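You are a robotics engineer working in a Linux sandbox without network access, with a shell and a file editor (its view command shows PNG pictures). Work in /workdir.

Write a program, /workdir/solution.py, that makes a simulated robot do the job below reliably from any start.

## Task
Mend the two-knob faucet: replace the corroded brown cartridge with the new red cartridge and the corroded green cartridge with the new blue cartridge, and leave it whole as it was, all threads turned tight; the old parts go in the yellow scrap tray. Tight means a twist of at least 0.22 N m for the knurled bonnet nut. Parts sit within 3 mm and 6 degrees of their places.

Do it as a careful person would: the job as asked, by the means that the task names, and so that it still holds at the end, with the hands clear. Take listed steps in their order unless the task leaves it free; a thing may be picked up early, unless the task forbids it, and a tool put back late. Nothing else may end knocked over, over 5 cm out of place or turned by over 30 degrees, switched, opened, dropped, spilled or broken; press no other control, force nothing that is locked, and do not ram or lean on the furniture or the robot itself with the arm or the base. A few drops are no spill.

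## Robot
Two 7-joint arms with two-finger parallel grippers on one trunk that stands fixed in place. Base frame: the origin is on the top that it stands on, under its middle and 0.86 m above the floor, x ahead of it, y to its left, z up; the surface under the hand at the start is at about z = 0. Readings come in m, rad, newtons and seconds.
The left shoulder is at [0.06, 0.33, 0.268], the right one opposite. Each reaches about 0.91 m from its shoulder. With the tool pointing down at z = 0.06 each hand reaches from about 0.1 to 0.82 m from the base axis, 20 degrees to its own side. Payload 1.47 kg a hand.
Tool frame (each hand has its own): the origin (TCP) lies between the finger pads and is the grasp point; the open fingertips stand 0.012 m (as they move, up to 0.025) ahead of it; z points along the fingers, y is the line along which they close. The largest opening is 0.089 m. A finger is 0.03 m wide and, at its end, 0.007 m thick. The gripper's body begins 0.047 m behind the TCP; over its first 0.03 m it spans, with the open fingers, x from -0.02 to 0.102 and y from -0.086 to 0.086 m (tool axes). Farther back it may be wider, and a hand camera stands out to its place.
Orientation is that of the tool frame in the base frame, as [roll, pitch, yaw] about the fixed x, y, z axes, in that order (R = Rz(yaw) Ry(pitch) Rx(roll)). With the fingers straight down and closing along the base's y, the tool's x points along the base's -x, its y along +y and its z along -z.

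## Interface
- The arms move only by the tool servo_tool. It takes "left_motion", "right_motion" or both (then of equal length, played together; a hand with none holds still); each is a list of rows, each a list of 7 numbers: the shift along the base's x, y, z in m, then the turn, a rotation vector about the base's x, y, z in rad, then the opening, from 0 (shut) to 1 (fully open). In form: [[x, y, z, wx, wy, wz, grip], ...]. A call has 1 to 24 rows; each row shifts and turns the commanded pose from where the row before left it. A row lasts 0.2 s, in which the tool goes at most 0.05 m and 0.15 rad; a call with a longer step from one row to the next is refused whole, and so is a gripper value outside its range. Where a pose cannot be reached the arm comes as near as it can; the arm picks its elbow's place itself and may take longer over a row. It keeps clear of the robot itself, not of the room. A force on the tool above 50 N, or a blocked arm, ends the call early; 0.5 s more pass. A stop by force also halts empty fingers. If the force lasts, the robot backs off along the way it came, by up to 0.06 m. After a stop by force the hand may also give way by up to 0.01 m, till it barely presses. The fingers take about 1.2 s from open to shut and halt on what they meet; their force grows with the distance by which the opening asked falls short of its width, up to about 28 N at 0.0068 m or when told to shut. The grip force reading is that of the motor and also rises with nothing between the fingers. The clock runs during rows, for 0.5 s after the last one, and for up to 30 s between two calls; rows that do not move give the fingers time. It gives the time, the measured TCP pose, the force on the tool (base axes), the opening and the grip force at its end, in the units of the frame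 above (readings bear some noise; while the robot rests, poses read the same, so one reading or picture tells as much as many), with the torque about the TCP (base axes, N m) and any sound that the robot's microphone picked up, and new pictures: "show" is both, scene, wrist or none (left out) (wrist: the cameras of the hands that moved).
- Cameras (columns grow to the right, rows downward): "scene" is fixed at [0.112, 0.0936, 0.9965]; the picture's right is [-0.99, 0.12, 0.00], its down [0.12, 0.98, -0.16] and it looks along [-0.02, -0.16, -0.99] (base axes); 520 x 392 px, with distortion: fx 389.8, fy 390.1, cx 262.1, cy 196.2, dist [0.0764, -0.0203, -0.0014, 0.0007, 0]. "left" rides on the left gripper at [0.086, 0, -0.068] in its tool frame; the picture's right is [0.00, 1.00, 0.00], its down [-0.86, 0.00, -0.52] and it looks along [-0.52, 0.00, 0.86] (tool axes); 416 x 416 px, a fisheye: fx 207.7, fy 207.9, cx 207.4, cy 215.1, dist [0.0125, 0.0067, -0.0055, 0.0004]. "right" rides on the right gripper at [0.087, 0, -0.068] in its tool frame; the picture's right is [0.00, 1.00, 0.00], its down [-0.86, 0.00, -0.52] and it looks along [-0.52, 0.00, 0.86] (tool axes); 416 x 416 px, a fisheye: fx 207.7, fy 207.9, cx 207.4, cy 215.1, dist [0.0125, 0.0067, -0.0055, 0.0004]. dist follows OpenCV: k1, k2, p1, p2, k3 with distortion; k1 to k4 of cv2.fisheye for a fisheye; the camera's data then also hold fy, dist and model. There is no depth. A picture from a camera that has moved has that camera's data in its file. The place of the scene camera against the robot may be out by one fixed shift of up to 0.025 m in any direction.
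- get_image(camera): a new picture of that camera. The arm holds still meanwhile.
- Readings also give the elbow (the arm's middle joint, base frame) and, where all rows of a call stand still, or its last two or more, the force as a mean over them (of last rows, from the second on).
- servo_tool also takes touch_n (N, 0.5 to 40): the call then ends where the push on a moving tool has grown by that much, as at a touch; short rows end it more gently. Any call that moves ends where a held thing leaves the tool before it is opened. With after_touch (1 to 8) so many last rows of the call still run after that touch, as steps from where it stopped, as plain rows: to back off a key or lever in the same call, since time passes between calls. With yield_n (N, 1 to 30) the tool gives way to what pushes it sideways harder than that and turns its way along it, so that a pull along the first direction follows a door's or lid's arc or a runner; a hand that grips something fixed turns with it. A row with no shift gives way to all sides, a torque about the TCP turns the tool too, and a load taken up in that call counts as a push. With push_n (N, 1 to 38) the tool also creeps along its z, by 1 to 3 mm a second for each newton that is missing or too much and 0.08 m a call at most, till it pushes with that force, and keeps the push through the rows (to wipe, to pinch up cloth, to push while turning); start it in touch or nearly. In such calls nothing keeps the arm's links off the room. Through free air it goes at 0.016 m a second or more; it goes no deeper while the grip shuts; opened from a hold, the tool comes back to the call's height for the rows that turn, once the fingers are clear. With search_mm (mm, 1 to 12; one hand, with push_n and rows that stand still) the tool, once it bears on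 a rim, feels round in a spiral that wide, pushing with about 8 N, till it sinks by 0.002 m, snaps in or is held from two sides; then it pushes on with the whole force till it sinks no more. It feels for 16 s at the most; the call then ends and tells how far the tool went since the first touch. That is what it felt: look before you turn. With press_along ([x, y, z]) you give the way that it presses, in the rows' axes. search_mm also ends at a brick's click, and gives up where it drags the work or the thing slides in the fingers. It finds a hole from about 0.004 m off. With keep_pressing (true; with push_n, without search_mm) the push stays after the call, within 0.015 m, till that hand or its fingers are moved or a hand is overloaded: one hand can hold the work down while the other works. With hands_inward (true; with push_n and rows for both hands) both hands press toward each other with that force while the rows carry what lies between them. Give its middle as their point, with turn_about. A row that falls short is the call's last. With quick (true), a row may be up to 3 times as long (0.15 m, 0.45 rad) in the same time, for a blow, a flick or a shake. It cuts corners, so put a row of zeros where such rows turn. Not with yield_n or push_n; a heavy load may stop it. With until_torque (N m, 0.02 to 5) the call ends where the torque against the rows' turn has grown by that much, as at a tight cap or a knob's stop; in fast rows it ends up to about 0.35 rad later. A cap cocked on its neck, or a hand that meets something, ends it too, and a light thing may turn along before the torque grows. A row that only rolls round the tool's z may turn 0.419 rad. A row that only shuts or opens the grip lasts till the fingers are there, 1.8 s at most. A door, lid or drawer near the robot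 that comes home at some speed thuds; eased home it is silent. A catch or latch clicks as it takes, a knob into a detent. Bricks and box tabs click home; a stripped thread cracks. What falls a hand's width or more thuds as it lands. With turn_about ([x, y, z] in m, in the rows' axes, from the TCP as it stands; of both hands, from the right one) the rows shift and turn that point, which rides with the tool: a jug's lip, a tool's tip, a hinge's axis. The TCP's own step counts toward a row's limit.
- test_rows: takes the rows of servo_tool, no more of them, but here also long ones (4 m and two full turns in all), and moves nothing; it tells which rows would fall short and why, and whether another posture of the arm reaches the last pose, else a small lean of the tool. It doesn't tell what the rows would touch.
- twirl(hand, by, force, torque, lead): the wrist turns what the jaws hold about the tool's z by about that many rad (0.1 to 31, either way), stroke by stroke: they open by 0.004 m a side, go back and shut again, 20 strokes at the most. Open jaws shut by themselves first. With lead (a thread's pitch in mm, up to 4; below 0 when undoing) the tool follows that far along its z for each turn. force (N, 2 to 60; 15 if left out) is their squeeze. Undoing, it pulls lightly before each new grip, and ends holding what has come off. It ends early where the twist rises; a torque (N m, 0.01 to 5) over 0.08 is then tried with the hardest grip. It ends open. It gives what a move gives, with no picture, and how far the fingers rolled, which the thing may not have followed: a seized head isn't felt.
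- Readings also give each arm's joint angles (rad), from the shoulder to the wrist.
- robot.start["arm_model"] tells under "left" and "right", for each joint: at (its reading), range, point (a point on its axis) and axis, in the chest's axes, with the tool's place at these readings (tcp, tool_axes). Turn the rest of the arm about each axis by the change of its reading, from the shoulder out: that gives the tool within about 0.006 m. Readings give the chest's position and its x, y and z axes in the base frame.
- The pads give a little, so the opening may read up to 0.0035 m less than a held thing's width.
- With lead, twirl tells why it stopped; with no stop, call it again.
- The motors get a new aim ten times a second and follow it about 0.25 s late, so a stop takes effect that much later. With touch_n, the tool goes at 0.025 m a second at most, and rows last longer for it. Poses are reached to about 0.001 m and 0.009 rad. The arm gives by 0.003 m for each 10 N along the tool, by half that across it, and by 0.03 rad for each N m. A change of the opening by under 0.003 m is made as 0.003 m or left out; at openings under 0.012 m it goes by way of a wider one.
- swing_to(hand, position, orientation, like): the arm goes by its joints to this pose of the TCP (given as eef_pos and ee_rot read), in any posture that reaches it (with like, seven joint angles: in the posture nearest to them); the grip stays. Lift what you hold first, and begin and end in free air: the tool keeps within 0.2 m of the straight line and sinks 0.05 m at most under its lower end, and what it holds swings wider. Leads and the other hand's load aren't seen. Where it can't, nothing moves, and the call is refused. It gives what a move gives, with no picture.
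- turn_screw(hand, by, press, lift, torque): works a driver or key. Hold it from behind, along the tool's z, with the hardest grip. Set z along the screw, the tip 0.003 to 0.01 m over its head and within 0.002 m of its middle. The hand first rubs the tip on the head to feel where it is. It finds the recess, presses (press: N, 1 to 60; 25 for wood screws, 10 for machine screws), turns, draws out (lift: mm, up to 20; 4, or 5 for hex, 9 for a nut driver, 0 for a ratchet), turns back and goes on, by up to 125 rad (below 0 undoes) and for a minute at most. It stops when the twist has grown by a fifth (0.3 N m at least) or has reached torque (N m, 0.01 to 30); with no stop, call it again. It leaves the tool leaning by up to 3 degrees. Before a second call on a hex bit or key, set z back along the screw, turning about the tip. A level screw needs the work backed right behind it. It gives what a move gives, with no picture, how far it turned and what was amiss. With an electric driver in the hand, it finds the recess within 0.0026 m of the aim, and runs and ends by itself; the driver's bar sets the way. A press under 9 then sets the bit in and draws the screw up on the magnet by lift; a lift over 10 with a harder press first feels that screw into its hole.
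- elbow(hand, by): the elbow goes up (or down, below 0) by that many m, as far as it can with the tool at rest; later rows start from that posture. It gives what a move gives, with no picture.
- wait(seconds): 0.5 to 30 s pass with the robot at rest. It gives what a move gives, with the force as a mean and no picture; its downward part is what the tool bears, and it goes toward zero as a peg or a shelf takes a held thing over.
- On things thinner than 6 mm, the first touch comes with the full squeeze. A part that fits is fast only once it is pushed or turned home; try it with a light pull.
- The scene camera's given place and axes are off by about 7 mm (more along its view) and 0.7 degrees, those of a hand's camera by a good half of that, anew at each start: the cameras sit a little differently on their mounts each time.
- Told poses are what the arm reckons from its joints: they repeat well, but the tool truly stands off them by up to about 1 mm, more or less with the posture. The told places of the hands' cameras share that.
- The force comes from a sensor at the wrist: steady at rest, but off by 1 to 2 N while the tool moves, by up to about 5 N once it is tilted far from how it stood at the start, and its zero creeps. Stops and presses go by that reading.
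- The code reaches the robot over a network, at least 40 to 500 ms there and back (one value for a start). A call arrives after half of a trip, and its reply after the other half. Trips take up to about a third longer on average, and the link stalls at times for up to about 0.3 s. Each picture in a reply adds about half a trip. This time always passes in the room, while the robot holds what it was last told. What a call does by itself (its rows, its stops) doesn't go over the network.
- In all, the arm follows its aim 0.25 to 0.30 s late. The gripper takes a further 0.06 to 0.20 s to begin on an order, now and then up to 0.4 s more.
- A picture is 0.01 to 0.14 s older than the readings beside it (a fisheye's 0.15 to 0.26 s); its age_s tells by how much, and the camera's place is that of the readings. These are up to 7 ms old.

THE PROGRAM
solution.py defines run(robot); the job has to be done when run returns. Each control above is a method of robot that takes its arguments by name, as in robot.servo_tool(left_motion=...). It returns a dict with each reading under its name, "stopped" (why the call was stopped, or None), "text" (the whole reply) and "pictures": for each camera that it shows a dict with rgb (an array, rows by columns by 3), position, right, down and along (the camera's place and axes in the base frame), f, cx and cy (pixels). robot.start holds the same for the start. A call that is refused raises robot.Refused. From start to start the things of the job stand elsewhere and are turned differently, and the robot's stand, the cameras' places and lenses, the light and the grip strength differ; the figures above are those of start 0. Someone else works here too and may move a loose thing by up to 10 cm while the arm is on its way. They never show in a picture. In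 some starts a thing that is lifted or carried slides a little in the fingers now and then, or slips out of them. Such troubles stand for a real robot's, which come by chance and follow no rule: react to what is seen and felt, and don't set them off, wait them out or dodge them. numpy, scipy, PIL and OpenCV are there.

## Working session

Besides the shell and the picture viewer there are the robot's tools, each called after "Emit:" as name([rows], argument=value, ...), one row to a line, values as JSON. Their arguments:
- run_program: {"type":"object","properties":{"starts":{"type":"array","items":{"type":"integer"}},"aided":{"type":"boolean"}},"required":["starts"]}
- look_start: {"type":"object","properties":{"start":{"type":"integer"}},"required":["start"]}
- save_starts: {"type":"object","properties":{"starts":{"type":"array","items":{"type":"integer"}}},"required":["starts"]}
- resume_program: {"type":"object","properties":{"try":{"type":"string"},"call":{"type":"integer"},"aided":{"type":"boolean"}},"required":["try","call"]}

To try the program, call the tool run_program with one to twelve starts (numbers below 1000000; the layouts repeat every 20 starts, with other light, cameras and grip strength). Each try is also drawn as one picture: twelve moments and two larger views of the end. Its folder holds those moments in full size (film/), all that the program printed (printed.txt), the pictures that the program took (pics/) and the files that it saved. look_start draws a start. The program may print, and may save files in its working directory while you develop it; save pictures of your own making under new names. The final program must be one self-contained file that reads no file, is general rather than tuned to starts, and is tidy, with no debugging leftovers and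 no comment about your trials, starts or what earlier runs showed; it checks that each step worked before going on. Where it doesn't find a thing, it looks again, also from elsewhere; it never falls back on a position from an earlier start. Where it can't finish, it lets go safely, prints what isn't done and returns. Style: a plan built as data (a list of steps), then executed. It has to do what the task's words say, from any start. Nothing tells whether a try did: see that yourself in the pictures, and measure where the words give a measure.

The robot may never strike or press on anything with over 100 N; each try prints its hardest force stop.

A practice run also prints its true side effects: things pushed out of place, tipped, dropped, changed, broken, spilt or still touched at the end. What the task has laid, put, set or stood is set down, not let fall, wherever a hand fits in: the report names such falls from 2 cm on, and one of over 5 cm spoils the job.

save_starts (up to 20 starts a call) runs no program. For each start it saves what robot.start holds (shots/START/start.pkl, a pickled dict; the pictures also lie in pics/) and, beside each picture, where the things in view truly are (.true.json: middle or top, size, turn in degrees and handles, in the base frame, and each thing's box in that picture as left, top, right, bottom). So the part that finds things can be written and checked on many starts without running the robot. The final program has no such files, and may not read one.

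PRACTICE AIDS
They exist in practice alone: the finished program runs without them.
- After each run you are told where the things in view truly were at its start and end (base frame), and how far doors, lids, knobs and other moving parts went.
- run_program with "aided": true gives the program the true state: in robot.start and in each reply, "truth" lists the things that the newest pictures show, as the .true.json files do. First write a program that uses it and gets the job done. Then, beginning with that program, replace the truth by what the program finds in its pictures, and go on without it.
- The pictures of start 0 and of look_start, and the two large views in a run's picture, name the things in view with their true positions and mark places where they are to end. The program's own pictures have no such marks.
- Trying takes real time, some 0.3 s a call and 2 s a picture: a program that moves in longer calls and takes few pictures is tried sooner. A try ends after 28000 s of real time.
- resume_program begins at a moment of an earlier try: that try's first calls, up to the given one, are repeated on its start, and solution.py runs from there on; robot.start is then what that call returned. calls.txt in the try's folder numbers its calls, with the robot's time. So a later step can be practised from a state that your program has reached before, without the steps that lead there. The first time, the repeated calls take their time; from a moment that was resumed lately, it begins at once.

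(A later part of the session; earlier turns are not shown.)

```bash
cd /workdir && cat src/5_find* src/6_handle*
```

```text
# ---------------------------------------------------------------- finding the things

def pair_poses(view, left, right):
    """The level poses that put two marks, which differ only in y, on blobs of their colours."""
    (x, y, z), spacing = left.points.mean(0), left.points[:, 1].mean() - right.points[:, 1].mean()
    return lambda level: [
        upright(at_height(a, level), math.atan2(b[0] - a[0], a[1] - b[1])) @ upright((-x, -y, 0))
        for a in (view.on_level(pixel, level + z) for pixel, _ in view.blobs(left.colour))
        for b in (view.on_level(pixel, level + z) for pixel, _ in view.blobs(right.colour))
        if abs(apart(a, b) - spacing) < 0.008]


def best_views(views, marks, pose, count):
    """The views that bear out the marks at a pose best."""
    return sorted(views, key=lambda view: -view.match(marks, pose)[0])[:count]


def support(views, marks, pose):
    """How well the three best views bear out the marks at a pose."""
    return sum(sorted([0, 0, 0] + [view.quality(marks, pose) for view in views])[-3:]) / 3


def lean(tilt, heading):
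    """The axes of a round part whose top leans towards a heading."""
    return turn(UP, heading) @ turn(LEFT, tilt)


class Finder(Bench):
    """Finds the things in the pictures of the hands' cameras."""

    def landmarks(self):
        """Groups of marks that show where the faucet stands, as it is put together now, in its own axes."""
        if self.parts["cover"].place != "seat":
            return PLATE_DOTS
        groups = []
        for colour, side in SIDES.items():
            if self.parts[f"{colour} knob"].place == "seat":
                groups.append([Mark(disc(0.009, 0.122, 0, side * VALVE), colour, 1)])
            elif self.parts[f"{colour} cartridge"].place == "seat":
                groups.append([Mark(drum(0.0068, 0.089, 0.0925, 0, side * VALVE), colour, 1),
                               Mark(drum(0.0038, 0.0925, 0.1115, 0, side * VALVE), colour, 0)])
        return groups

    def sightings(self, view):
        """The landmarks that a view shows near their expected places: where each belongs, and where it is seen."""
        found = []
        for marks in self.landmarks():
            pose = fit([view], marks, self.faucet)
            if view.quality(marks, pose) > 0.35:
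                found.append((marks[0].points.mean(0), pose(marks[0].points.mean(0))))
        return found

    def faucet_in(self, views):
        """The faucet's pose where two of these views agree on it, or None."""
        if len(self.landmarks()) < 2:
            return None
        left, right = (marks[0] for marks in self.landmarks())
        found = [(view, fit([view], [left, right], pose, turns=[UP]))
                 for view in views for pose in pair_poses(view, left, right)(0.0)]
        agreed = [(min(one.quality([left, right], pose), two.quality([left, right], twin)), pose)
                  for one, pose in found for two, twin in found if apart(one.origin, two.origin) > 0.1
                  and apart(pose.pos, twin.pos) < 0.025 and angle_between(pose.rot, twin.rot) < 0.15]
        quality, pose = max(agreed, key=lambda item: item[0], default=(0, None))
        return pose if quality > 0.25 else None

    def calibrate(self, arm, views):
        """Work out how a hand's camera sits and how it tints, and where the faucet is; give the corrected views."""
        seen = [(view, belongs, view.project(point)) for view in views for belongs, point in self.sightings(view)]
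        if len(seen) < 8:
            raise Trouble("the knobs' caps are not seen well enough")

        def faucet(x):
            return self.faucet @ upright((x[6], x[7], 0), x[8])

        def misses(x):
            pixels = [View(view.picture, view.tool, x[:6]).project(faucet(x)(belongs)) - pixel
                      for view, belongs, pixel in seen]
            return np.concatenate([*pixels, 0.3 * x[:3] / 0.003, 0.3 * x[3:6] / 0.005])

        x = least_squares(misses, np.zeros(9), loss="soft_l1", f_scale=0.5, x_scale=0.003).x
        self.set_room(faucet(x))
        wood = self.faucet(block((-0.07, -0.045), (-0.24, 0.14), (BOARD_TOP, BOARD_TOP)))
        r, g, b = np.vstack([view.sample(view.picture["rgb"], wood) for view in views]).T + 1.0
        arm.camera_error, arm.camera_gains = x[:6], vec(BOARD_TINT[0] / np.median(r / g), 1, BOARD_TINT[1] / np.median(b / g))
        return [View(view.picture, view.tool, arm.camera_error, arm.camera_gains) for view in views]

    def sight_faucet(self):
        """Measure anew where the faucet stands, as the board may have shifted."""
        for height in (0.19, 0.24, 0.3, 0.19):
            views = [self.look(self.faucet((0.02, side * 0.06, height))) for side in (1, -1)]
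            seen = [sighting for view in views for sighting in self.sightings(view)]
            if len(seen) >= 2:
                belongs, found = (np.array(points) for points in zip(*seen))
                found = self.faucet.inverse()(found)
                spread = belongs[:, 1] - belongs[:, 1].mean()
                change = upright((0, 0, 0), -(spread @ found[:, 0]) / (spread @ spread + 1e-4))
                return self.set_faucet(self.faucet @ upright(at_height((found - change(belongs)).mean(0), 0)) @ change)
            self.set_faucet(self.faucet_in(views) or self.faucet)
        raise Trouble("the faucet is not seen")

    def levels_at(self, point):
        """The heights of the surfaces on which something at about this place may rest."""
        heights = Relief(list(map(self.faucet, FIXTURE))).under(point + disc(0.015, 0))
        levels = {round(float(z), 3) for z in heights} | ({BOARD_TOP} if heights.any() else set())
        return levels | ({self.parts["tray"].pose.pos[2] + TRAY_FLOOR} if self.in_tray(point) else set())

    def in_tray(self, point):
        tray = self.parts["tray"]
        return tray.place and np.all(np.abs(tray.pose.inverse()(point)[:2]) < tray.points.max(0)[:2])

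    def clues(self, part, views):
        """Points at which several views show a blob of the part's main colour and about its size."""
        key = part.kind.marks[0]
        size = np.ptp(key.points, axis=0).max()
        taken = [other.pose(mark.points.mean(0)) for other in self.parts.values() for mark in other.kind.marks
                 if other is not part and other.place and mark.colour == key.colour and mark.weight == 1]
        blocking = Relief(self.solids(but=[part, self.parts["tray"]]))
        heights, clues = np.arange(0.004, 0.13, 0.004), []
        for view in views:
            for pixel, area in view.blobs(key.colour):
                line = view.on_level(pixel, heights)
                share = area / (size * view.focal[0] / np.linalg.norm(line[4] - view.origin)) ** 2
                if 0.1 < share < 2.0:
                    votes = sum(np.maximum(other.sample(other.shade(key.colour), line), 0) for other in views)
                    point = line[votes >= 0.85 * votes.max()].mean(0)
                    x, y, _ = self.faucet.inverse()(point)
                    if (x < 0.15 and abs(y) < 0.57 and not blocking.hides(point, view.origin)
                            and all(np.linalg.norm(point - spot) > 0.012 for spot in taken)):
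                        clues.append(point)
        found = []
        while clues and len(found) < 6:
            near = np.linalg.norm(np.array(clues)[:, None] - np.array(clues), axis=2) < 0.6 * size
            group = near[near.sum(1).argmax()]
            if group.sum() < 2:
                break
            found.append(np.median(np.array(clues)[group], axis=0))
            clues = [clue for clue, used in zip(clues, group) if not used]
        return found

    def stances(self, part, views, point, level):
        """The ways in which a part may rest on a level, with its main mark in the line of sight of a point."""
        marks, middle = part.kind.marks, part.kind.marks[0].points.mean(0)
        pixel = views[0].project(point)
        if part.kind.name == "tray":
            rough = [upright(at_height(point, level), yaw / 2) for yaw in around(6)]
            pose = max(rough, key=lambda pose: score(views, marks, pose))
            yield fit(views, marks, fit(views, marks, pose, 4 * np.eye(3)[:2], [3 * UP]), turns=[UP])
            return
        for tilt in (0, 0.9, math.pi / 2) if part.kind.name == "cartridge" else (0,):
            rots = [lean(tilt, heading) for heading in around(12)] if tilt else [np.eye(3)]
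            rough = [Pose(views[0].on_level(pixel, level - ((part.points - middle) @ rot[2]).min()) - rot @ middle, rot)
                     for rot in rots]
            pose = max(rough, key=lambda pose: score(views, marks, pose))
            if tilt == 0.9:
                pose = fit(views, marks, pose, np.eye(3), [UP, pose.rot[:, 1]])
                pose = pose.raised(level - pose(part.points)[:, 2].min())
            if abs(pose.tilt - tilt) < 0.5:
                yield fit(views, marks, pose, turns=[UP] if tilt else [])

    def poses_for(self, part, views):
        """Poses of a part that the views suggest."""
        marks = part.kind.marks
        if part.kind.name == "cover":
            rough = [pose for view in views for pair in (marks[:2], marks[2:]) for level in (0.0, BOARD_TOP, 0.044)
                     for pose in pair_poses(view, *pair)(level)]
            rough.sort(key=lambda pose: -support(views, marks, pose))
            return [fit(best_views(views, marks, pose, 4), marks, pose, turns=[UP]) for pose in rough[:4]]
        poses, blocking = [], Relief(self.solids(but=[part, self.parts["tray"]]))
        for point in self.clues(part, views):
            near = [view for view in views if view.shows(point) and view.has(marks[0].colour, point, 0.008)
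                    and not blocking.hides(point, view.origin)]
            near = sorted(near, key=lambda view: np.linalg.norm(view.origin - point))[:5]
            if len(near) >= 2:
                stances = [pose for level in self.levels_at(point) for pose in self.stances(part, near, point, level)]
                poses.append(max(stances, key=lambda pose: score(near, marks, pose)))
        return poses

    def rating(self, part, views, pose):
        """How well the views bear out a pose; less so if it is far from the last one, or if they always did."""
        far = max(0.0, apart(pose.pos, part.pose.pos) - 0.12) if part.pose else 0.0
        return support(views, part.kind.marks, pose) - support(part.views_without, part.kind.marks, pose) - 0.5 * far

    def ranked(self, part, views):
        """The poses of a part that the views bear out, best first."""
        rated = [(self.rating(part, views, pose), pose) for pose in self.poses_for(part, views)]
        return [pose for rating, pose in sorted(rated, key=lambda item: -item[0]) if rating > 0.2]

    def views_from(self, places, arms=None):
        """Views from those of these places and yaws that a hand can reach."""
        views = []
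        for pos, yaw in places:
            with suppress(Trouble):
                views.append(self.look(pos, yaw, arms))
        return views

    def sweep(self, side, yaw=0.0):
        """Places and yaws from which one half of the bench is seen."""
        return [(self.faucet((x, side * y, 0.27)), side * yaw)
                for x, y in ((0.09, 0.32), (-0.06, 0.32), (-0.06, 0.11), (0.09, 0.11))]

    def guesses(self, part):
        """Where a part may be: where it was last, then wherever sweeps over the bench suggest."""
        if part.pose:
            yield part.pose
        for yaw in (0.0, 1.6):
            yield from self.ranked(part, self.views_from(self.sweep(1, yaw) + self.sweep(-1, yaw)[::-1]))[:3]

    def locate(self, part):
        """Look for a loose part, and measure its pose from close by."""
        part.place = None
        for guess in self.guesses(part):
            for _ in range(3):
                middle = guess(part.kind.marks[0].points.mean(0))
                over = vec(max(middle[0], 0.19), middle[1], 0.17 + 0.07 * (part.kind.name in ("cover", "tray")))
                poses = self.ranked(part, self.views_from([(over, yaw) for yaw in (-1.6, 0, 1.6)]))
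                if not poses:
                    break
                guess, moved = poses[0], apart(poses[0].pos, guess.pos)
                if moved < 0.04:
                    part.pose, part.place = guess, "bench"
                    return
        raise Trouble(f"the {part.name} is not found")

    def confirm(self, arm, part):
        """Check in a fresh view that a part is where it is thought to be, and refine its pose."""
        view, marks = arm.view(), part.kind.marks
        turns = [UP] if part.kind.name in ("cover", "tray") or part.lies else []
        pose = fit([view], marks, part.pose, turns=turns)
        if view.quality(marks, pose) < 0.15 or apart(pose.pos, part.pose.pos) > 0.012:
            return False
        part.pose = pose
        return True

    def find_faucet(self):
        """Find the faucet, from the first pictures or else from more views; give each hand's views."""
        views = {arm: [View(self.robot.start["pictures"][arm.side], arm.rot)] for arm in self.arms}
        for arm in self.arms:
            arm.move(Pose(vec(min(arm.pos[0], 0.3), arm.pos[1], max(arm.pos[2], 0.3)), arm.rot))
        right = self.arms[0]
        for x, y in ((0.33, -0.06), (0.33, 0.1), (0.26, -0.2), (0.26, 0), (0.26, 0.2), (0.38, 0), (0.33, -0.3), (0.33, 0.3)):
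            pose = self.faucet_in(sum(views.values(), []))
            if pose:
                self.set_room(pose)
                return views
            views[right] += self.views_from([(vec(x, y, 0.33), 0.0)], [right])
        raise Trouble("the faucet is not found")

    def survey(self):
        """Find the faucet, get to know both cameras, and find the tray and the new cartridges."""
        own, views = self.find_faucet(), []
        for arm in self.arms[::-1]:
            near = [(self.faucet((0, -arm.sign * y * VALVE, z)), -arm.sign * quarters * math.pi / 2)
                    for y, z, quarters in ((0, 0.3, 1), (-1, 0.19, 1), (0, 0.3, -1), (1, 0.19, -1), (1, 0.19, 0),
                                           (-1, 0.19, 0), (0, 0.3, 0))]
            views += self.calibrate(arm, own[arm] + self.views_from(self.sweep(arm.sign) + near, [arm]))
        for part in self.parts.values():
            if part.place == "seat":
                part.views_without = views
            elif part.place is None:
                part.pose = next(iter(self.ranked(part, views)), None)
                self.locate(part)


# ---------------------------------------------------------------- taking up and putting down

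HOVER = 0.045

# Grips on the body of a lying cartridge: the hand's slant towards the stem, its roll, and a cost.
# The steeply slanted ones can stand it up at once; the others can only lay it down somewhere handier.
SIDE_GRIPS = [(slant, roll, 1.2 - slant if slant > least else 8) for roll, least in ((math.pi, 0.42), (0, 0.92))
              for slant in np.arange(-0.95, 1.2, 0.1)]


def side_grip(slant, roll):
    """The tool's pose in the axes of a lying cartridge, with the fingertips just clear of the surface."""
    rot = turn(LEFT, slant - math.pi / 2) @ down(roll)
    tips = vec(0.0078 - 0.015 * abs(math.sin(slant)), 0, 0.005 + 0.015 * math.cos(slant))
    return Pose(tips - 0.025 * rot[:, 2], rot)


def top_grip(part, yaw):
    return Pose(part.kind.grip, down(yaw))


class Handler(Finder):
    """Takes parts up and puts them down."""

    def grips(self, part, hands=None):
        """The ways to take a part as it stands or lies; hands holds a cost for each hand."""
        if part.lies:
            grips = [(side_grip(slant, roll), cost) for slant, roll, cost in SIDE_GRIPS]
        elif part.kind.name == "cover":
            grips = [(top_grip(part, yaw), 0) for yaw in (0, math.pi)]
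        else:
            grips = [(top_grip(part, yaw), 4 * (part.kind.name == "knob") * abs(math.cos(yaw))) for yaw in around(24)]
        return [Option(arm, part.pose @ grip, cost + (hands[arm] if hands else 0) + 4 * (arm is part.balked))
                for arm in self.arms for grip, cost in grips]

    def hands_for(self, part, places, but):
        """For each hand, how awkward it would be to stand a part at the handiest of these places."""
        relief, hand = self.relief(but), hand_points(part.kind.opening)
        return {arm: min(10, *(self.strain(arm, pose @ top_grip(part, yaw), hand, relief)
                               for pose, _ in places for yaw in (0, math.pi))) for arm in self.arms}

    def lower_around(self, arm, part, pose):
        """Lower the open fingers to a pose round a part."""
        arm.move(Pose(at_height(pose.pos, min(arm.aim.pos[2], pose.pos[2] + HOVER)), pose.rot))
        arm.trim()
        if arm.move(pose, touch_n=5)["stopped"]:
            if arm.pos[2] > pose.pos[2] + 0.004:
                raise Trouble(f"the fingers met something on their way round the {part.name}")
            arm.rise(0.0015)
        else:
            arm.trim()

    def shut_on(self, arm, part):
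        """Shut the jaws, and check that the part is between them."""
        arm.jaws(0)
        if abs(arm.gap - part.width) > 0.0065:
            if arm.gap < part.width:
                part.place = None
            raise Trouble(f"the jaws did not close on the {part.name}")

    def hold(self, arm, part):
        """Note that a part now rides with the hand, midway between the jaws."""
        pos, rot = arm.pose.inverse() @ part.pose
        arm.load, arm.load_pose, arm.load_gap = part, Pose(pos * (1, 0, 1), rot), arm.gap
        part.place = "hand"

    def lift(self, arm, by, **options):
        arm.rise(by, **options)
        self.check_load(arm)

    def holder_of(self, part):
        return next((arm for arm in self.arms if arm.load is part), None)

    def approach(self, part, hands):
        """Bring a hand over a loose part, with narrower jaws where it is hemmed in."""
        with suppress(NoWay):
            return self.reach(self.grips(part, hands), HOVER, part.kind.opening, but=[part])
        return self.reach(self.grips(part, hands), HOVER, (part.kind.opening + part.width) / 2, but=[part])

    def take_up(self, part, hands=None):
        """Take a loose part up, wherever it has got to; give the hand that holds it."""
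        for _ in range(4):
            if part.place is None:
                self.locate(part)
            arm, pose, _ = self.approach(part, hands)
            grip = part.pose.inverse() @ pose
            seen, part.place = self.confirm(arm, part), None
            if seen:
                self.lower_around(arm, part, part.pose @ grip)
                self.shut_on(arm, part)
                self.hold(arm, part)
                self.lift(arm, 0.02, step=0.01)
                return arm
        raise Trouble(f"the {part.name} is not where it was seen")

    def pick(self, part, hands=None):
        """Take a loose part up; where no hand gets at it, first put its neighbours somewhere else."""
        with suppress(NoWay):
            return self.take_up(part, hands)
        loose = [other for other in self.parts.values() if other is not part and other.place == "bench"
                 and other.kind.name != "tray" and not self.in_tray(other.pose.pos)]
        for other in sorted(loose, key=lambda other: apart(other.pose.pos, part.pose.pos)):
            if apart(other.pose.pos, part.pose.pos) < 0.15:
                with suppress(NoWay):
                    self.take_up(other)
                self.park(other, away_from=[part.pose.pos])
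                with suppress(NoWay):
                    return self.take_up(part, hands)
        raise NoWay(f"no hand gets at the {part.name}")

    def spots(self, part, away_from):
        """Poses at which a part could stand free on the board or the table, with their costs, best first."""
        fitted = [self.faucet(solid + (0, 0, 0.044)) for solid in self.parts["cover"].kind.solids]
        relief = Relief(TRUNK + self.keep_out + self.solids(but=[part]) + fitted)
        clearance = cv2.distanceTransform((relief.grids[0] < 0.02).astype(np.uint8), cv2.DIST_L2, 5) * relief.CELL
        is_cover = part.kind.name == "cover"
        base = block((-0.036, 0.036), (-0.086, 0.086), (0, 0)) if is_cover else disc(part.points[:, 0].max() + 0.012, 0)
        grid = self.faucet(block((-0.2, 0.08), (-0.44, 0.28), (0, 0), pitch=0.01))
        spots = []
        for yaw in around(4) if is_cover else (0,):
            rot = self.faucet.rot @ turn(UP, yaw)
            ground = relief.under(grid[:, None] + base @ rot.T)
            cells = relief.cells(grid[:, None] + part.points @ rot.T)
            for pos, heights, room in zip(grid, ground, clearance[cells[..., 1], cells[..., 0]].min(1)):
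                if np.ptp(heights) == 0 and room > 0.012:
                    cost = (40 * max(0, 0.06 - room) + 20 * max(0, 0.23 - pos[0]) + 0.3 * abs(yaw)
                            + 3 * apart(pos, self.seat(part).pos) + (heights[0] == 0 and not is_cover)
                            + sum(3 for point in away_from if apart(pos, point) < 0.12))
                    spots.append((Pose(at_height(pos, heights[0]), rot), cost))
        chosen = []
        for pose, cost in sorted(spots, key=lambda spot: spot[1]):
            if len(chosen) < 30 and all(apart(pose.pos, other.pos) > 0.035 or pose.rot is not other.rot
                                        for other, _ in chosen):
                chosen.append((pose, cost))
        return chosen

    def lying_places(self, part, spots):
        """Poses in which a cartridge could lie at these spots so that it is easy to stand up, with their costs."""
        relief, hand = self.relief(), hand_points(part.kind.opening)
        for spot, cost in spots[:10]:
            for heading in around(8):
                pose = Pose(spot.pos, lean(math.pi / 2, heading)) @ upright((-0.0103, 0, -0.0135))
                if relief.room(pose(part.points) + 0.001 * UP, 0.01) > 0:
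                    yield pose, 20 + cost + min(self.strain(arm, pose @ side_grip(slant, roll), hand, relief)
                                                for arm in self.arms for slant, roll in ((0.55, math.pi), (1.05, 0)))

    def carry(self, arm, places, hover, but=()):
        """Bring the held part over the handiest of these poses; give the tool's pose for it."""
        options = [Option(arm, pose @ arm.load_pose.inverse(), cost) for pose, cost in places]
        try:
            return self.reach(options, hover, arm.load.kind.opening, but).pose
        except NoWay:
            arm.load.balked = arm
            raise

    def set_down(self, arm, pose):
        """Lower the held part till it stands, and let go of it."""
        part = arm.load
        arm.move(pose.raised(0.02))
        touched = arm.move(pose.raised(-0.02), touch_n=2.5)["stopped"]
        self.check_load(arm)
        if not touched or arm.pos[2] > pose.pos[2] + 0.014:
            if touched:
                self.keep_out.append(arm.pose(arm.load_pose(part.points)))
            raise Trouble(f"the {part.name} did not come down on the surface")
        part.pose = Pose(at_height(arm.pos, pose.pos[2]), pose.rot) @ arm.load_pose
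        self.let_go(arm, "bench")

    def let_go(self, arm, place):
        """Open the jaws and rise clear of the part."""
        part, arm.load = arm.load, None
        part.place = place
        arm.jaws(part.kind.opening)
        arm.rise(HOVER, step=0.02)

    def park(self, part, away_from=()):
        """Stand a part that is in a hand at a free spot, or find one that has got lost."""
        if part.place == "hand":
            arm, spots = self.holder_of(part), self.spots(part, away_from)
            if part.kind.name == "cover":
                places = spots
            else:
                places = [(spot @ upright((0, 0, 0), yaw), cost) for spot, cost in spots for yaw in around(12)]
            if part.lies:
                places += self.lying_places(part, spots)
            self.set_down(arm, self.carry(arm, places, 0.025))
            if not self.confirm(arm, part):
                part.place = None
        if part.place is None:
            self.locate(part)

    def stand_up(self, part):
        """Get a cartridge to stand on its foot, where a hand can take it from above."""
        self.park(part)
        tried = []
        while part.lies:
            if len(tried) == 5:
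                raise Trouble(f"the {part.name} does not stay upright")
            tried.append(part.pose.pos)
            self.pick(part)
            self.park(part, away_from=tried[1:])

    def back_off(self):
        """After trouble, bring both hands up into free air; one that holds nothing loose opens first."""
        for arm in self.arms:
            with suppress(Trouble):
                self.check_load(arm)
            if arm.pos[2] < 0.17:
                if not arm.load and arm.asked_gap == 0 and arm.gap > 0.005:
                    arm.jaws(min(FULL_GAP, arm.gap + 0.012))
                if arm.load and apart(arm.pos, self.faucet.pos) < 0.07:
                    arm.slide(0.03, 20)
                arm.move(Pose(at_height(arm.pos, 0.18), arm.aim.rot), step=0.02)
```

```bash
cd /workdir && cat src/7_job*; cat dev/build.sh; cat dev/L; ls dev
```

```text
# ---------------------------------------------------------------- the work on the faucet

STROKE = 5.2            # rad that the wrist turns a nut with one grip
LEAD = 0.00024          # m that a nut moves for each rad
TIGHT = 0.42            # N m at the wrist, well over the 0.22 that are asked


class Plumber(Handler):
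    """The steps of the job; each can be begun again from whatever state a failed attempt has left."""

    def take_hold(self, part, hands=None):
        """Grip a part on its seat; give the hand."""
        arm, pose, _ = self.reach(self.grips(part, hands), HOVER, part.kind.opening, but=self.fitted(part))
        self.lower_around(arm, part, pose)
        self.shut_on(arm, part)
        return arm

    def fitted(self, part):
        """A part, with those on its valve that lie between the fingers when it is gripped."""
        return [part] + [other for other in self.parts.values()
                         if other.side == part.side and other.place == "seat" and other.kind.name == "cartridge"]

    def hold_board(self, arm):
        """Poise a hand over its own side of the faucet: over the knob, or else astride the bare stem."""
        on_knob = self.parts["red knob" if arm.sign > 0 else "blue knob"].place == "seat"
        rot = self.faucet.rot @ turn(AHEAD, -arm.sign * 0.45) @ down(-arm.sign * math.pi / 2)
        spot = self.faucet((0, arm.sign * VALVE, 0.122) if on_knob else (0, arm.sign * (VALVE + 0.004), 0.089))
        pose = Pose(spot - rot @ (0.015, 0, 0.025), rot)
        self.rest(self.other(arm))
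        arm.prepare_jaws(0.0 if on_knob else 0.022)
        if not self.travel(arm, pose.raised(0.035), [pose]):
            raise NoWay("no hand finds a way to hold the faucet down")
        arm.move(pose.raised(0.006))

    def pull_off(self, part):
        """Pull a knob or a stuck cartridge off while the other hand holds the faucet down."""
        self.sight_faucet()
        arm = self.arms[part.side > 0]
        helper, grip = self.other(arm), top_grip(part, -arm.sign * math.pi / 2)
        self.hold_board(helper)
        arm.prepare_jaws(part.kind.opening)
        if not self.travel(arm, (part.pose @ grip).raised(HOVER), [part.pose @ grip]):
            raise NoWay(f"no hand finds a way to the {part.name}")
        if part.kind.name == "knob":
            self.confirm(arm, part)
        self.lower_around(arm, part, part.pose @ grip)
        try:
            if not helper.rise(-0.025, touch_n=3)["stopped"]:
                raise Trouble("the helping hand did not find the faucet")
            helper.stay(6, push_n=25, keep_pressing=True, press_along=[0, 0, -1])
            self.shut_on(arm, part)
            self.hold(arm, part)
            self.draw(arm, 42)
        finally:
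            helper.path([helper.pose.raised(0.04), Pose(helper.pos + (0, helper.sign * 0.15, 0.1), helper.aim.rot)])

    def draw(self, arm, most):
        """Draw the held part straight up off its seat, with no more than this force."""
        part, clear = arm.load, arm.pos[2] + 0.03
        arm.slide(0.034, most)
        self.check_load(arm)
        if arm.pos[2] < clear or arm.force[2] < -6:
            arm.slide(clear - 0.03 - arm.pos[2], 20)
            self.leave_seated(arm)
            raise Stuck(f"the {part.name} does not come off")

    def lift_cover(self, cover):
        arm = self.take_hold(cover)
        self.hold(arm, cover)
        self.lift(arm, 0.08, step=0.012)

    def unscrew(self, nut):
        """Undo a nut stroke by stroke, till a light tug shows that it is free, and lift it over the stem."""
        self.sight_faucet()
        arm = self.take_hold(nut)
        for stroke in range(8):
            self.regrip(arm, nut, 1, min(stroke * STROKE * LEAD, 0.005))
            arm.roll(STROKE, 1.4 * STROKE * LEAD)
            arm.rise(0.003)
            if arm.force[2] > -2.5:
                nut.pose = upright(at_height(arm.pos, arm.pos[2] - nut.kind.grip[2]))
                self.hold(arm, nut)
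                return self.lift(arm, 0.05, step=0.012)
        raise Trouble(f"the {nut.name} does not come off")

    def regrip(self, arm, nut, way, height):
        """Open, wind the wrist back for a stroke in this direction, and grip the nut at a height above its seat."""
        pos = self.seat(nut)(nut.kind.grip) + (height - 0.0015) * UP
        arm.jaws(nut.kind.opening)
        arm.move(Pose(pos, levelled(arm.aim.rot)))
        arm.wind_back(way)
        arm.trim()
        self.shut_on(arm, nut)

    def pull_cartridge(self, cartridge, hands=None):
        """Draw a cartridge out; call on the other hand if the faucet would rise with it."""
        self.sight_faucet()
        arm = self.take_hold(cartridge, hands)
        self.hold(arm, cartridge)
        try:
            self.draw(arm, 13)
        except Stuck:
            self.pull_off(cartridge)

    def take_off(self, part):
        """Take a part off the faucet and stand it aside."""
        if part.place == "seat":
            {"knob": self.pull_off, "cover": self.lift_cover, "nut": self.unscrew,
             "cartridge": self.pull_cartridge}[part.kind.name](part)
        self.park(part)

    def scrapped(self):
        """The parts that are in the tray."""
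        return [part for part in self.parts.values() if part.place == "bench" and part.kind.name != "tray"
                and self.in_tray(part.pose(part.points.mean(0)))]

    def tray_places(self):
        """The free poses in which a cartridge can stand in the tray."""
        tray, taken = self.parts["tray"], [part.pose(part.points.mean(0)) for part in self.scrapped()]
        spots = [tray.pose((x, y, TRAY_FLOOR)) for x in (-0.012, 0.012) for y in (-0.027, 0.027)]
        return [(upright(spot, yaw), sum(8 for other in taken if apart(spot, other) < 0.035))
                for spot in spots for yaw in around(12)]

    def scrap(self, old):
        """Draw an old cartridge out and stand it in the tray."""
        tray = self.parts["tray"]
        self.park(tray)
        hands = self.hands_for(old, self.tray_places(), but=[tray])
        if old.place == "seat":
            self.pull_cartridge(old, hands)
        else:
            self.park(old)
            if old in self.scrapped():
                return
            self.stand_up(old)
            self.pick(old, hands)
        arm, contents = self.holder_of(old), self.scrapped()
        pose = tray.pose.inverse() @ self.carry(arm, self.tray_places(), 0.08, but=[tray])
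        if not self.confirm(arm, tray):
            for part in (tray, *contents):
                self.locate(part)
            pose = tray.pose.inverse() @ self.carry(arm, self.tray_places(), 0.08, but=[tray])
        self.set_down(arm, tray.pose @ pose)
        if not self.confirm(arm, old):
            self.locate(old)
        if old not in self.scrapped():
            raise Trouble(f"the {old.name} is not in the tray")

    def bring(self, part, yaws, hover):
        """Fetch a loose part and hold it over its seat; give the hand and its pose once the part is down."""
        self.park(part)
        self.sight_faucet()
        places = [(self.seat(part) @ upright((0, 0, 0), yaw), cost) for yaw, cost in yaws]
        arm = self.pick(part, self.hands_for(part, places, but=self.fitted(part)))
        return arm, self.carry(arm, places, hover, but=self.fitted(part))

    def feel_in(self, arm, pose, within, slack=0.0):
        """Lower the held part, feeling for the way in, till it is within this much of its seat, or nearly."""
        arm.trim()
        arm.move(pose.raised(-0.004), touch_n=2.5)
        for _ in range(2):
            self.check_load(arm)
            if arm.pos[2] > pose.pos[2] + within:
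                arm.stay(3, push_n=8, search_mm=3)
        self.check_load(arm)
        if arm.pos[2] > pose.pos[2] + within + slack:
            raise Trouble(f"the {arm.load.name} does not go onto its seat")

    def leave_seated(self, arm):
        arm.load.pose = self.seat(arm.load)
        self.let_go(arm, "seat")

    def press(self, part, force):
        """Press on a seated part's top with shut fingers; give how far it then stands proud, and what was heard."""
        top = self.seat(part)((0, 0, part.points[:, 2].max() + tip_reach(0)))
        options = [Option(arm, Pose(top, down(yaw))) for arm in self.arms for yaw in around(12)]
        arm, pose, _ = self.reach(options, 0.03, 0.0, but=[part])
        arm.trim()
        arm.move(pose.raised(-0.006), touch_n=3)
        heard = arm.slide(-0.02, force)
        proud = arm.pos[2] - pose.pos[2]
        arm.move(pose.raised(0.04))
        return proud, heard

    def insert(self, new):
        """Put a new cartridge into its valve and press it home."""
        if new.place != "seat":
            self.stand_up(new)
            arm, pose = self.bring(new, [(yaw, 0) for yaw in around(12)], 0.04)
            self.feel_in(arm, pose, 0.023)
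            arm.slide(pose.pos[2] - 0.002 - arm.pos[2], 22)
            self.leave_seated(arm)
        if abs(self.press(new, 25)[0]) > 0.002:
            self.take_off(new)
            raise Trouble(f"the {new.name} does not sit home")

    def screw_on(self, nut):
        """Set a nut on its thread, run it down and turn it tight."""
        self.take_off(nut)
        arm, pose = self.bring(nut, [(yaw, 0) for yaw in around(12)], 0.062)
        arm.wind_back(-1)
        pose = Pose(self.seat(nut).pos - arm.aim.rot @ arm.load_pose.pos, arm.aim.rot)
        arm.move(Pose(at_height(pose.pos, arm.aim.pos[2]), pose.rot))
        self.feel_in(arm, pose, 0.006, slack=0.012)
        arm.load, nut.place, nut.pose = None, "seat", self.seat(nut)
        for stroke in range(7):
            if stroke or arm.sign * arm.joints[6] < 2.5:
                self.regrip(arm, nut, -1, max(0.004 - stroke * STROKE * LEAD, 0))
            if "torque" in (arm.roll(-STROKE, until_torque=0.15, push_n=3)["stopped"] or ""):
                break
        if stroke < 2:
            raise Trouble(f"the {nut.name} jams before it is down")
        if self.tighten(arm, nut) < 0.3:
            raise Trouble(f"the {nut.name} does not get tight")
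        arm.jaws(nut.kind.opening)
        arm.rise(0.06, step=0.02)

    def tighten(self, arm, nut):
        """Turn a run-down nut in small steps; give the greatest twist that it took."""
        self.regrip(arm, nut, -1, -0.001)
        twist = 0.0
        for _ in range(25):
            arm.roll(-0.05)
            twist = max(twist, arm.torque[2])
            if twist >= TIGHT:
                break
        return twist

    def fit_cover(self, cover):
        """Lower the cover over the stems, and centre it in its play."""
        self.take_off(cover)
        arm, pose = self.bring(cover, [(0, 0)], 0.082)
        self.feel_in(arm, pose, 0.003)
        arm.move(Pose(at_height(pose.pos, arm.pos[2] + 0.0005), pose.rot), touch_n=4)
        self.leave_seated(arm)

    def fit_knob(self, knob):
        """Set a knob on its stem and press it till it snaps on."""
        if knob.place != "seat":
            arm, pose = self.bring(knob, [(yaw, 4 * abs(yaw)) for yaw in around(24)], 0.036)
            self.feel_in(arm, pose, 0.012)
            self.leave_seated(arm)
        proud, heard = self.press(knob, 35)
        if abs(proud) > 0.002 or not ("snap" in heard or self.is_fast(knob)):
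            self.take_off(knob)
            raise Trouble(f"the {knob.name} does not snap on")

    def is_fast(self, knob):
        """Try a seated knob with a light pull."""
        arm = self.take_hold(knob)
        before = arm.force[2]
        arm.rise(0.002)
        pull = before - arm.force[2]
        arm.rise(-0.002)
        arm.jaws(knob.kind.opening)
        arm.rise(HOVER, step=0.02)
        return pull > 2

    def withdraw(self):
        """Put down what a hand still holds, and take the hands away."""
        for arm in self.arms:
            if arm.load:
                self.park(arm.load)
        for arm in self.arms:
            self.rest(arm)


PLAN = [
    ("survey",),
    ("stand_up", "red cartridge"), ("stand_up", "blue cartridge"),
    ("take_off", "blue knob"), ("take_off", "red knob"), ("take_off", "cover"),
    ("take_off", "red nut"), ("scrap", "brown cartridge"), ("insert", "red cartridge"), ("screw_on", "red nut"),
    ("take_off", "blue nut"), ("scrap", "green cartridge"), ("insert", "blue cartridge"), ("screw_on", "blue nut"),
    ("fit_cover", "cover"), ("fit_knob", "red knob"), ("fit_knob", "blue knob"),
    ("sight_faucet",), ("withdraw",),
]
ATTEMPTS = 7


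def attempt(plumber, action, *names):
    """Do one step, backing off and beginning it again after trouble; tell whether it got done."""
    for _ in range(ATTEMPTS):
        try:
            getattr(plumber, action)(*(plumber.parts[name] for name in names))
            return True
        except (Trouble, plumber.robot.Refused) as trouble:
            print(f"{action} {' '.join(names)}: {trouble}")
            with suppress(Trouble, plumber.robot.Refused):
                plumber.back_off()
    return False


def run(robot):
    plumber = Plumber(robot)
    for done, step in enumerate(PLAN):
        if not attempt(plumber, *step):
            attempt(plumber, "withdraw")
            print("Not done:", "; ".join(" ".join(step) for step in PLAN[done:]))
            return
    print("The faucet is mended.")
#!/bin/bash
# build.sh final | build.sh [python assignments...]
cd /workdir
if [ "$1" = final ]; then cat src/[1-7]_*.py > solution.py; else (cat src/[1-7]_*.py dev/layer.py; for a in "$@"; do echo "$a"; done) > solution.py; fi
python3 -m py_compile solution.py && python3 -m pyflakes solution.py 2>/dev/null; wc -l solution.py
#!/bin/bash
# L run [from-pattern]: compact log
sed -n "/${2:-.}/,\$p" /workdir/runs/$1/log.txt | sed -e 's/ cpu[0-9]*$//; s/\[ /[/g; s/ \]/]/g; s/\([^ ]\)  */\1 /g; s/stopped in row [0-9]* ([a-z]* hand): //; s/ttilt/tt/; s/tyaw/ty/; s/would fall short/FS/; s/the arm would meet the robot.s body/BODY/; s/no clear posture reaches the last pose from here/noposture/' | cut -c1-${W:-200}
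L
all.pkl
board.py
build.sh
cal009.pkl
collect.py
core.py
dbg.py
e.py
ed.py
exp1.py
exp10.py
exp11.py
exp12.py
exp13.py
exp2.py
exp3.py
exp4.py
exp5.py
exp6.py
exp7.py
exp8.py
exp9.py
layer.py
lg.sh
lib0.py
m.png
mont.py
off.py
ol.py
p1.py
pk.py
sc0.png
sc1.png
sc2.png
sc3.png
t1.py
t2.py
t3.py
view.py
vw.py
```

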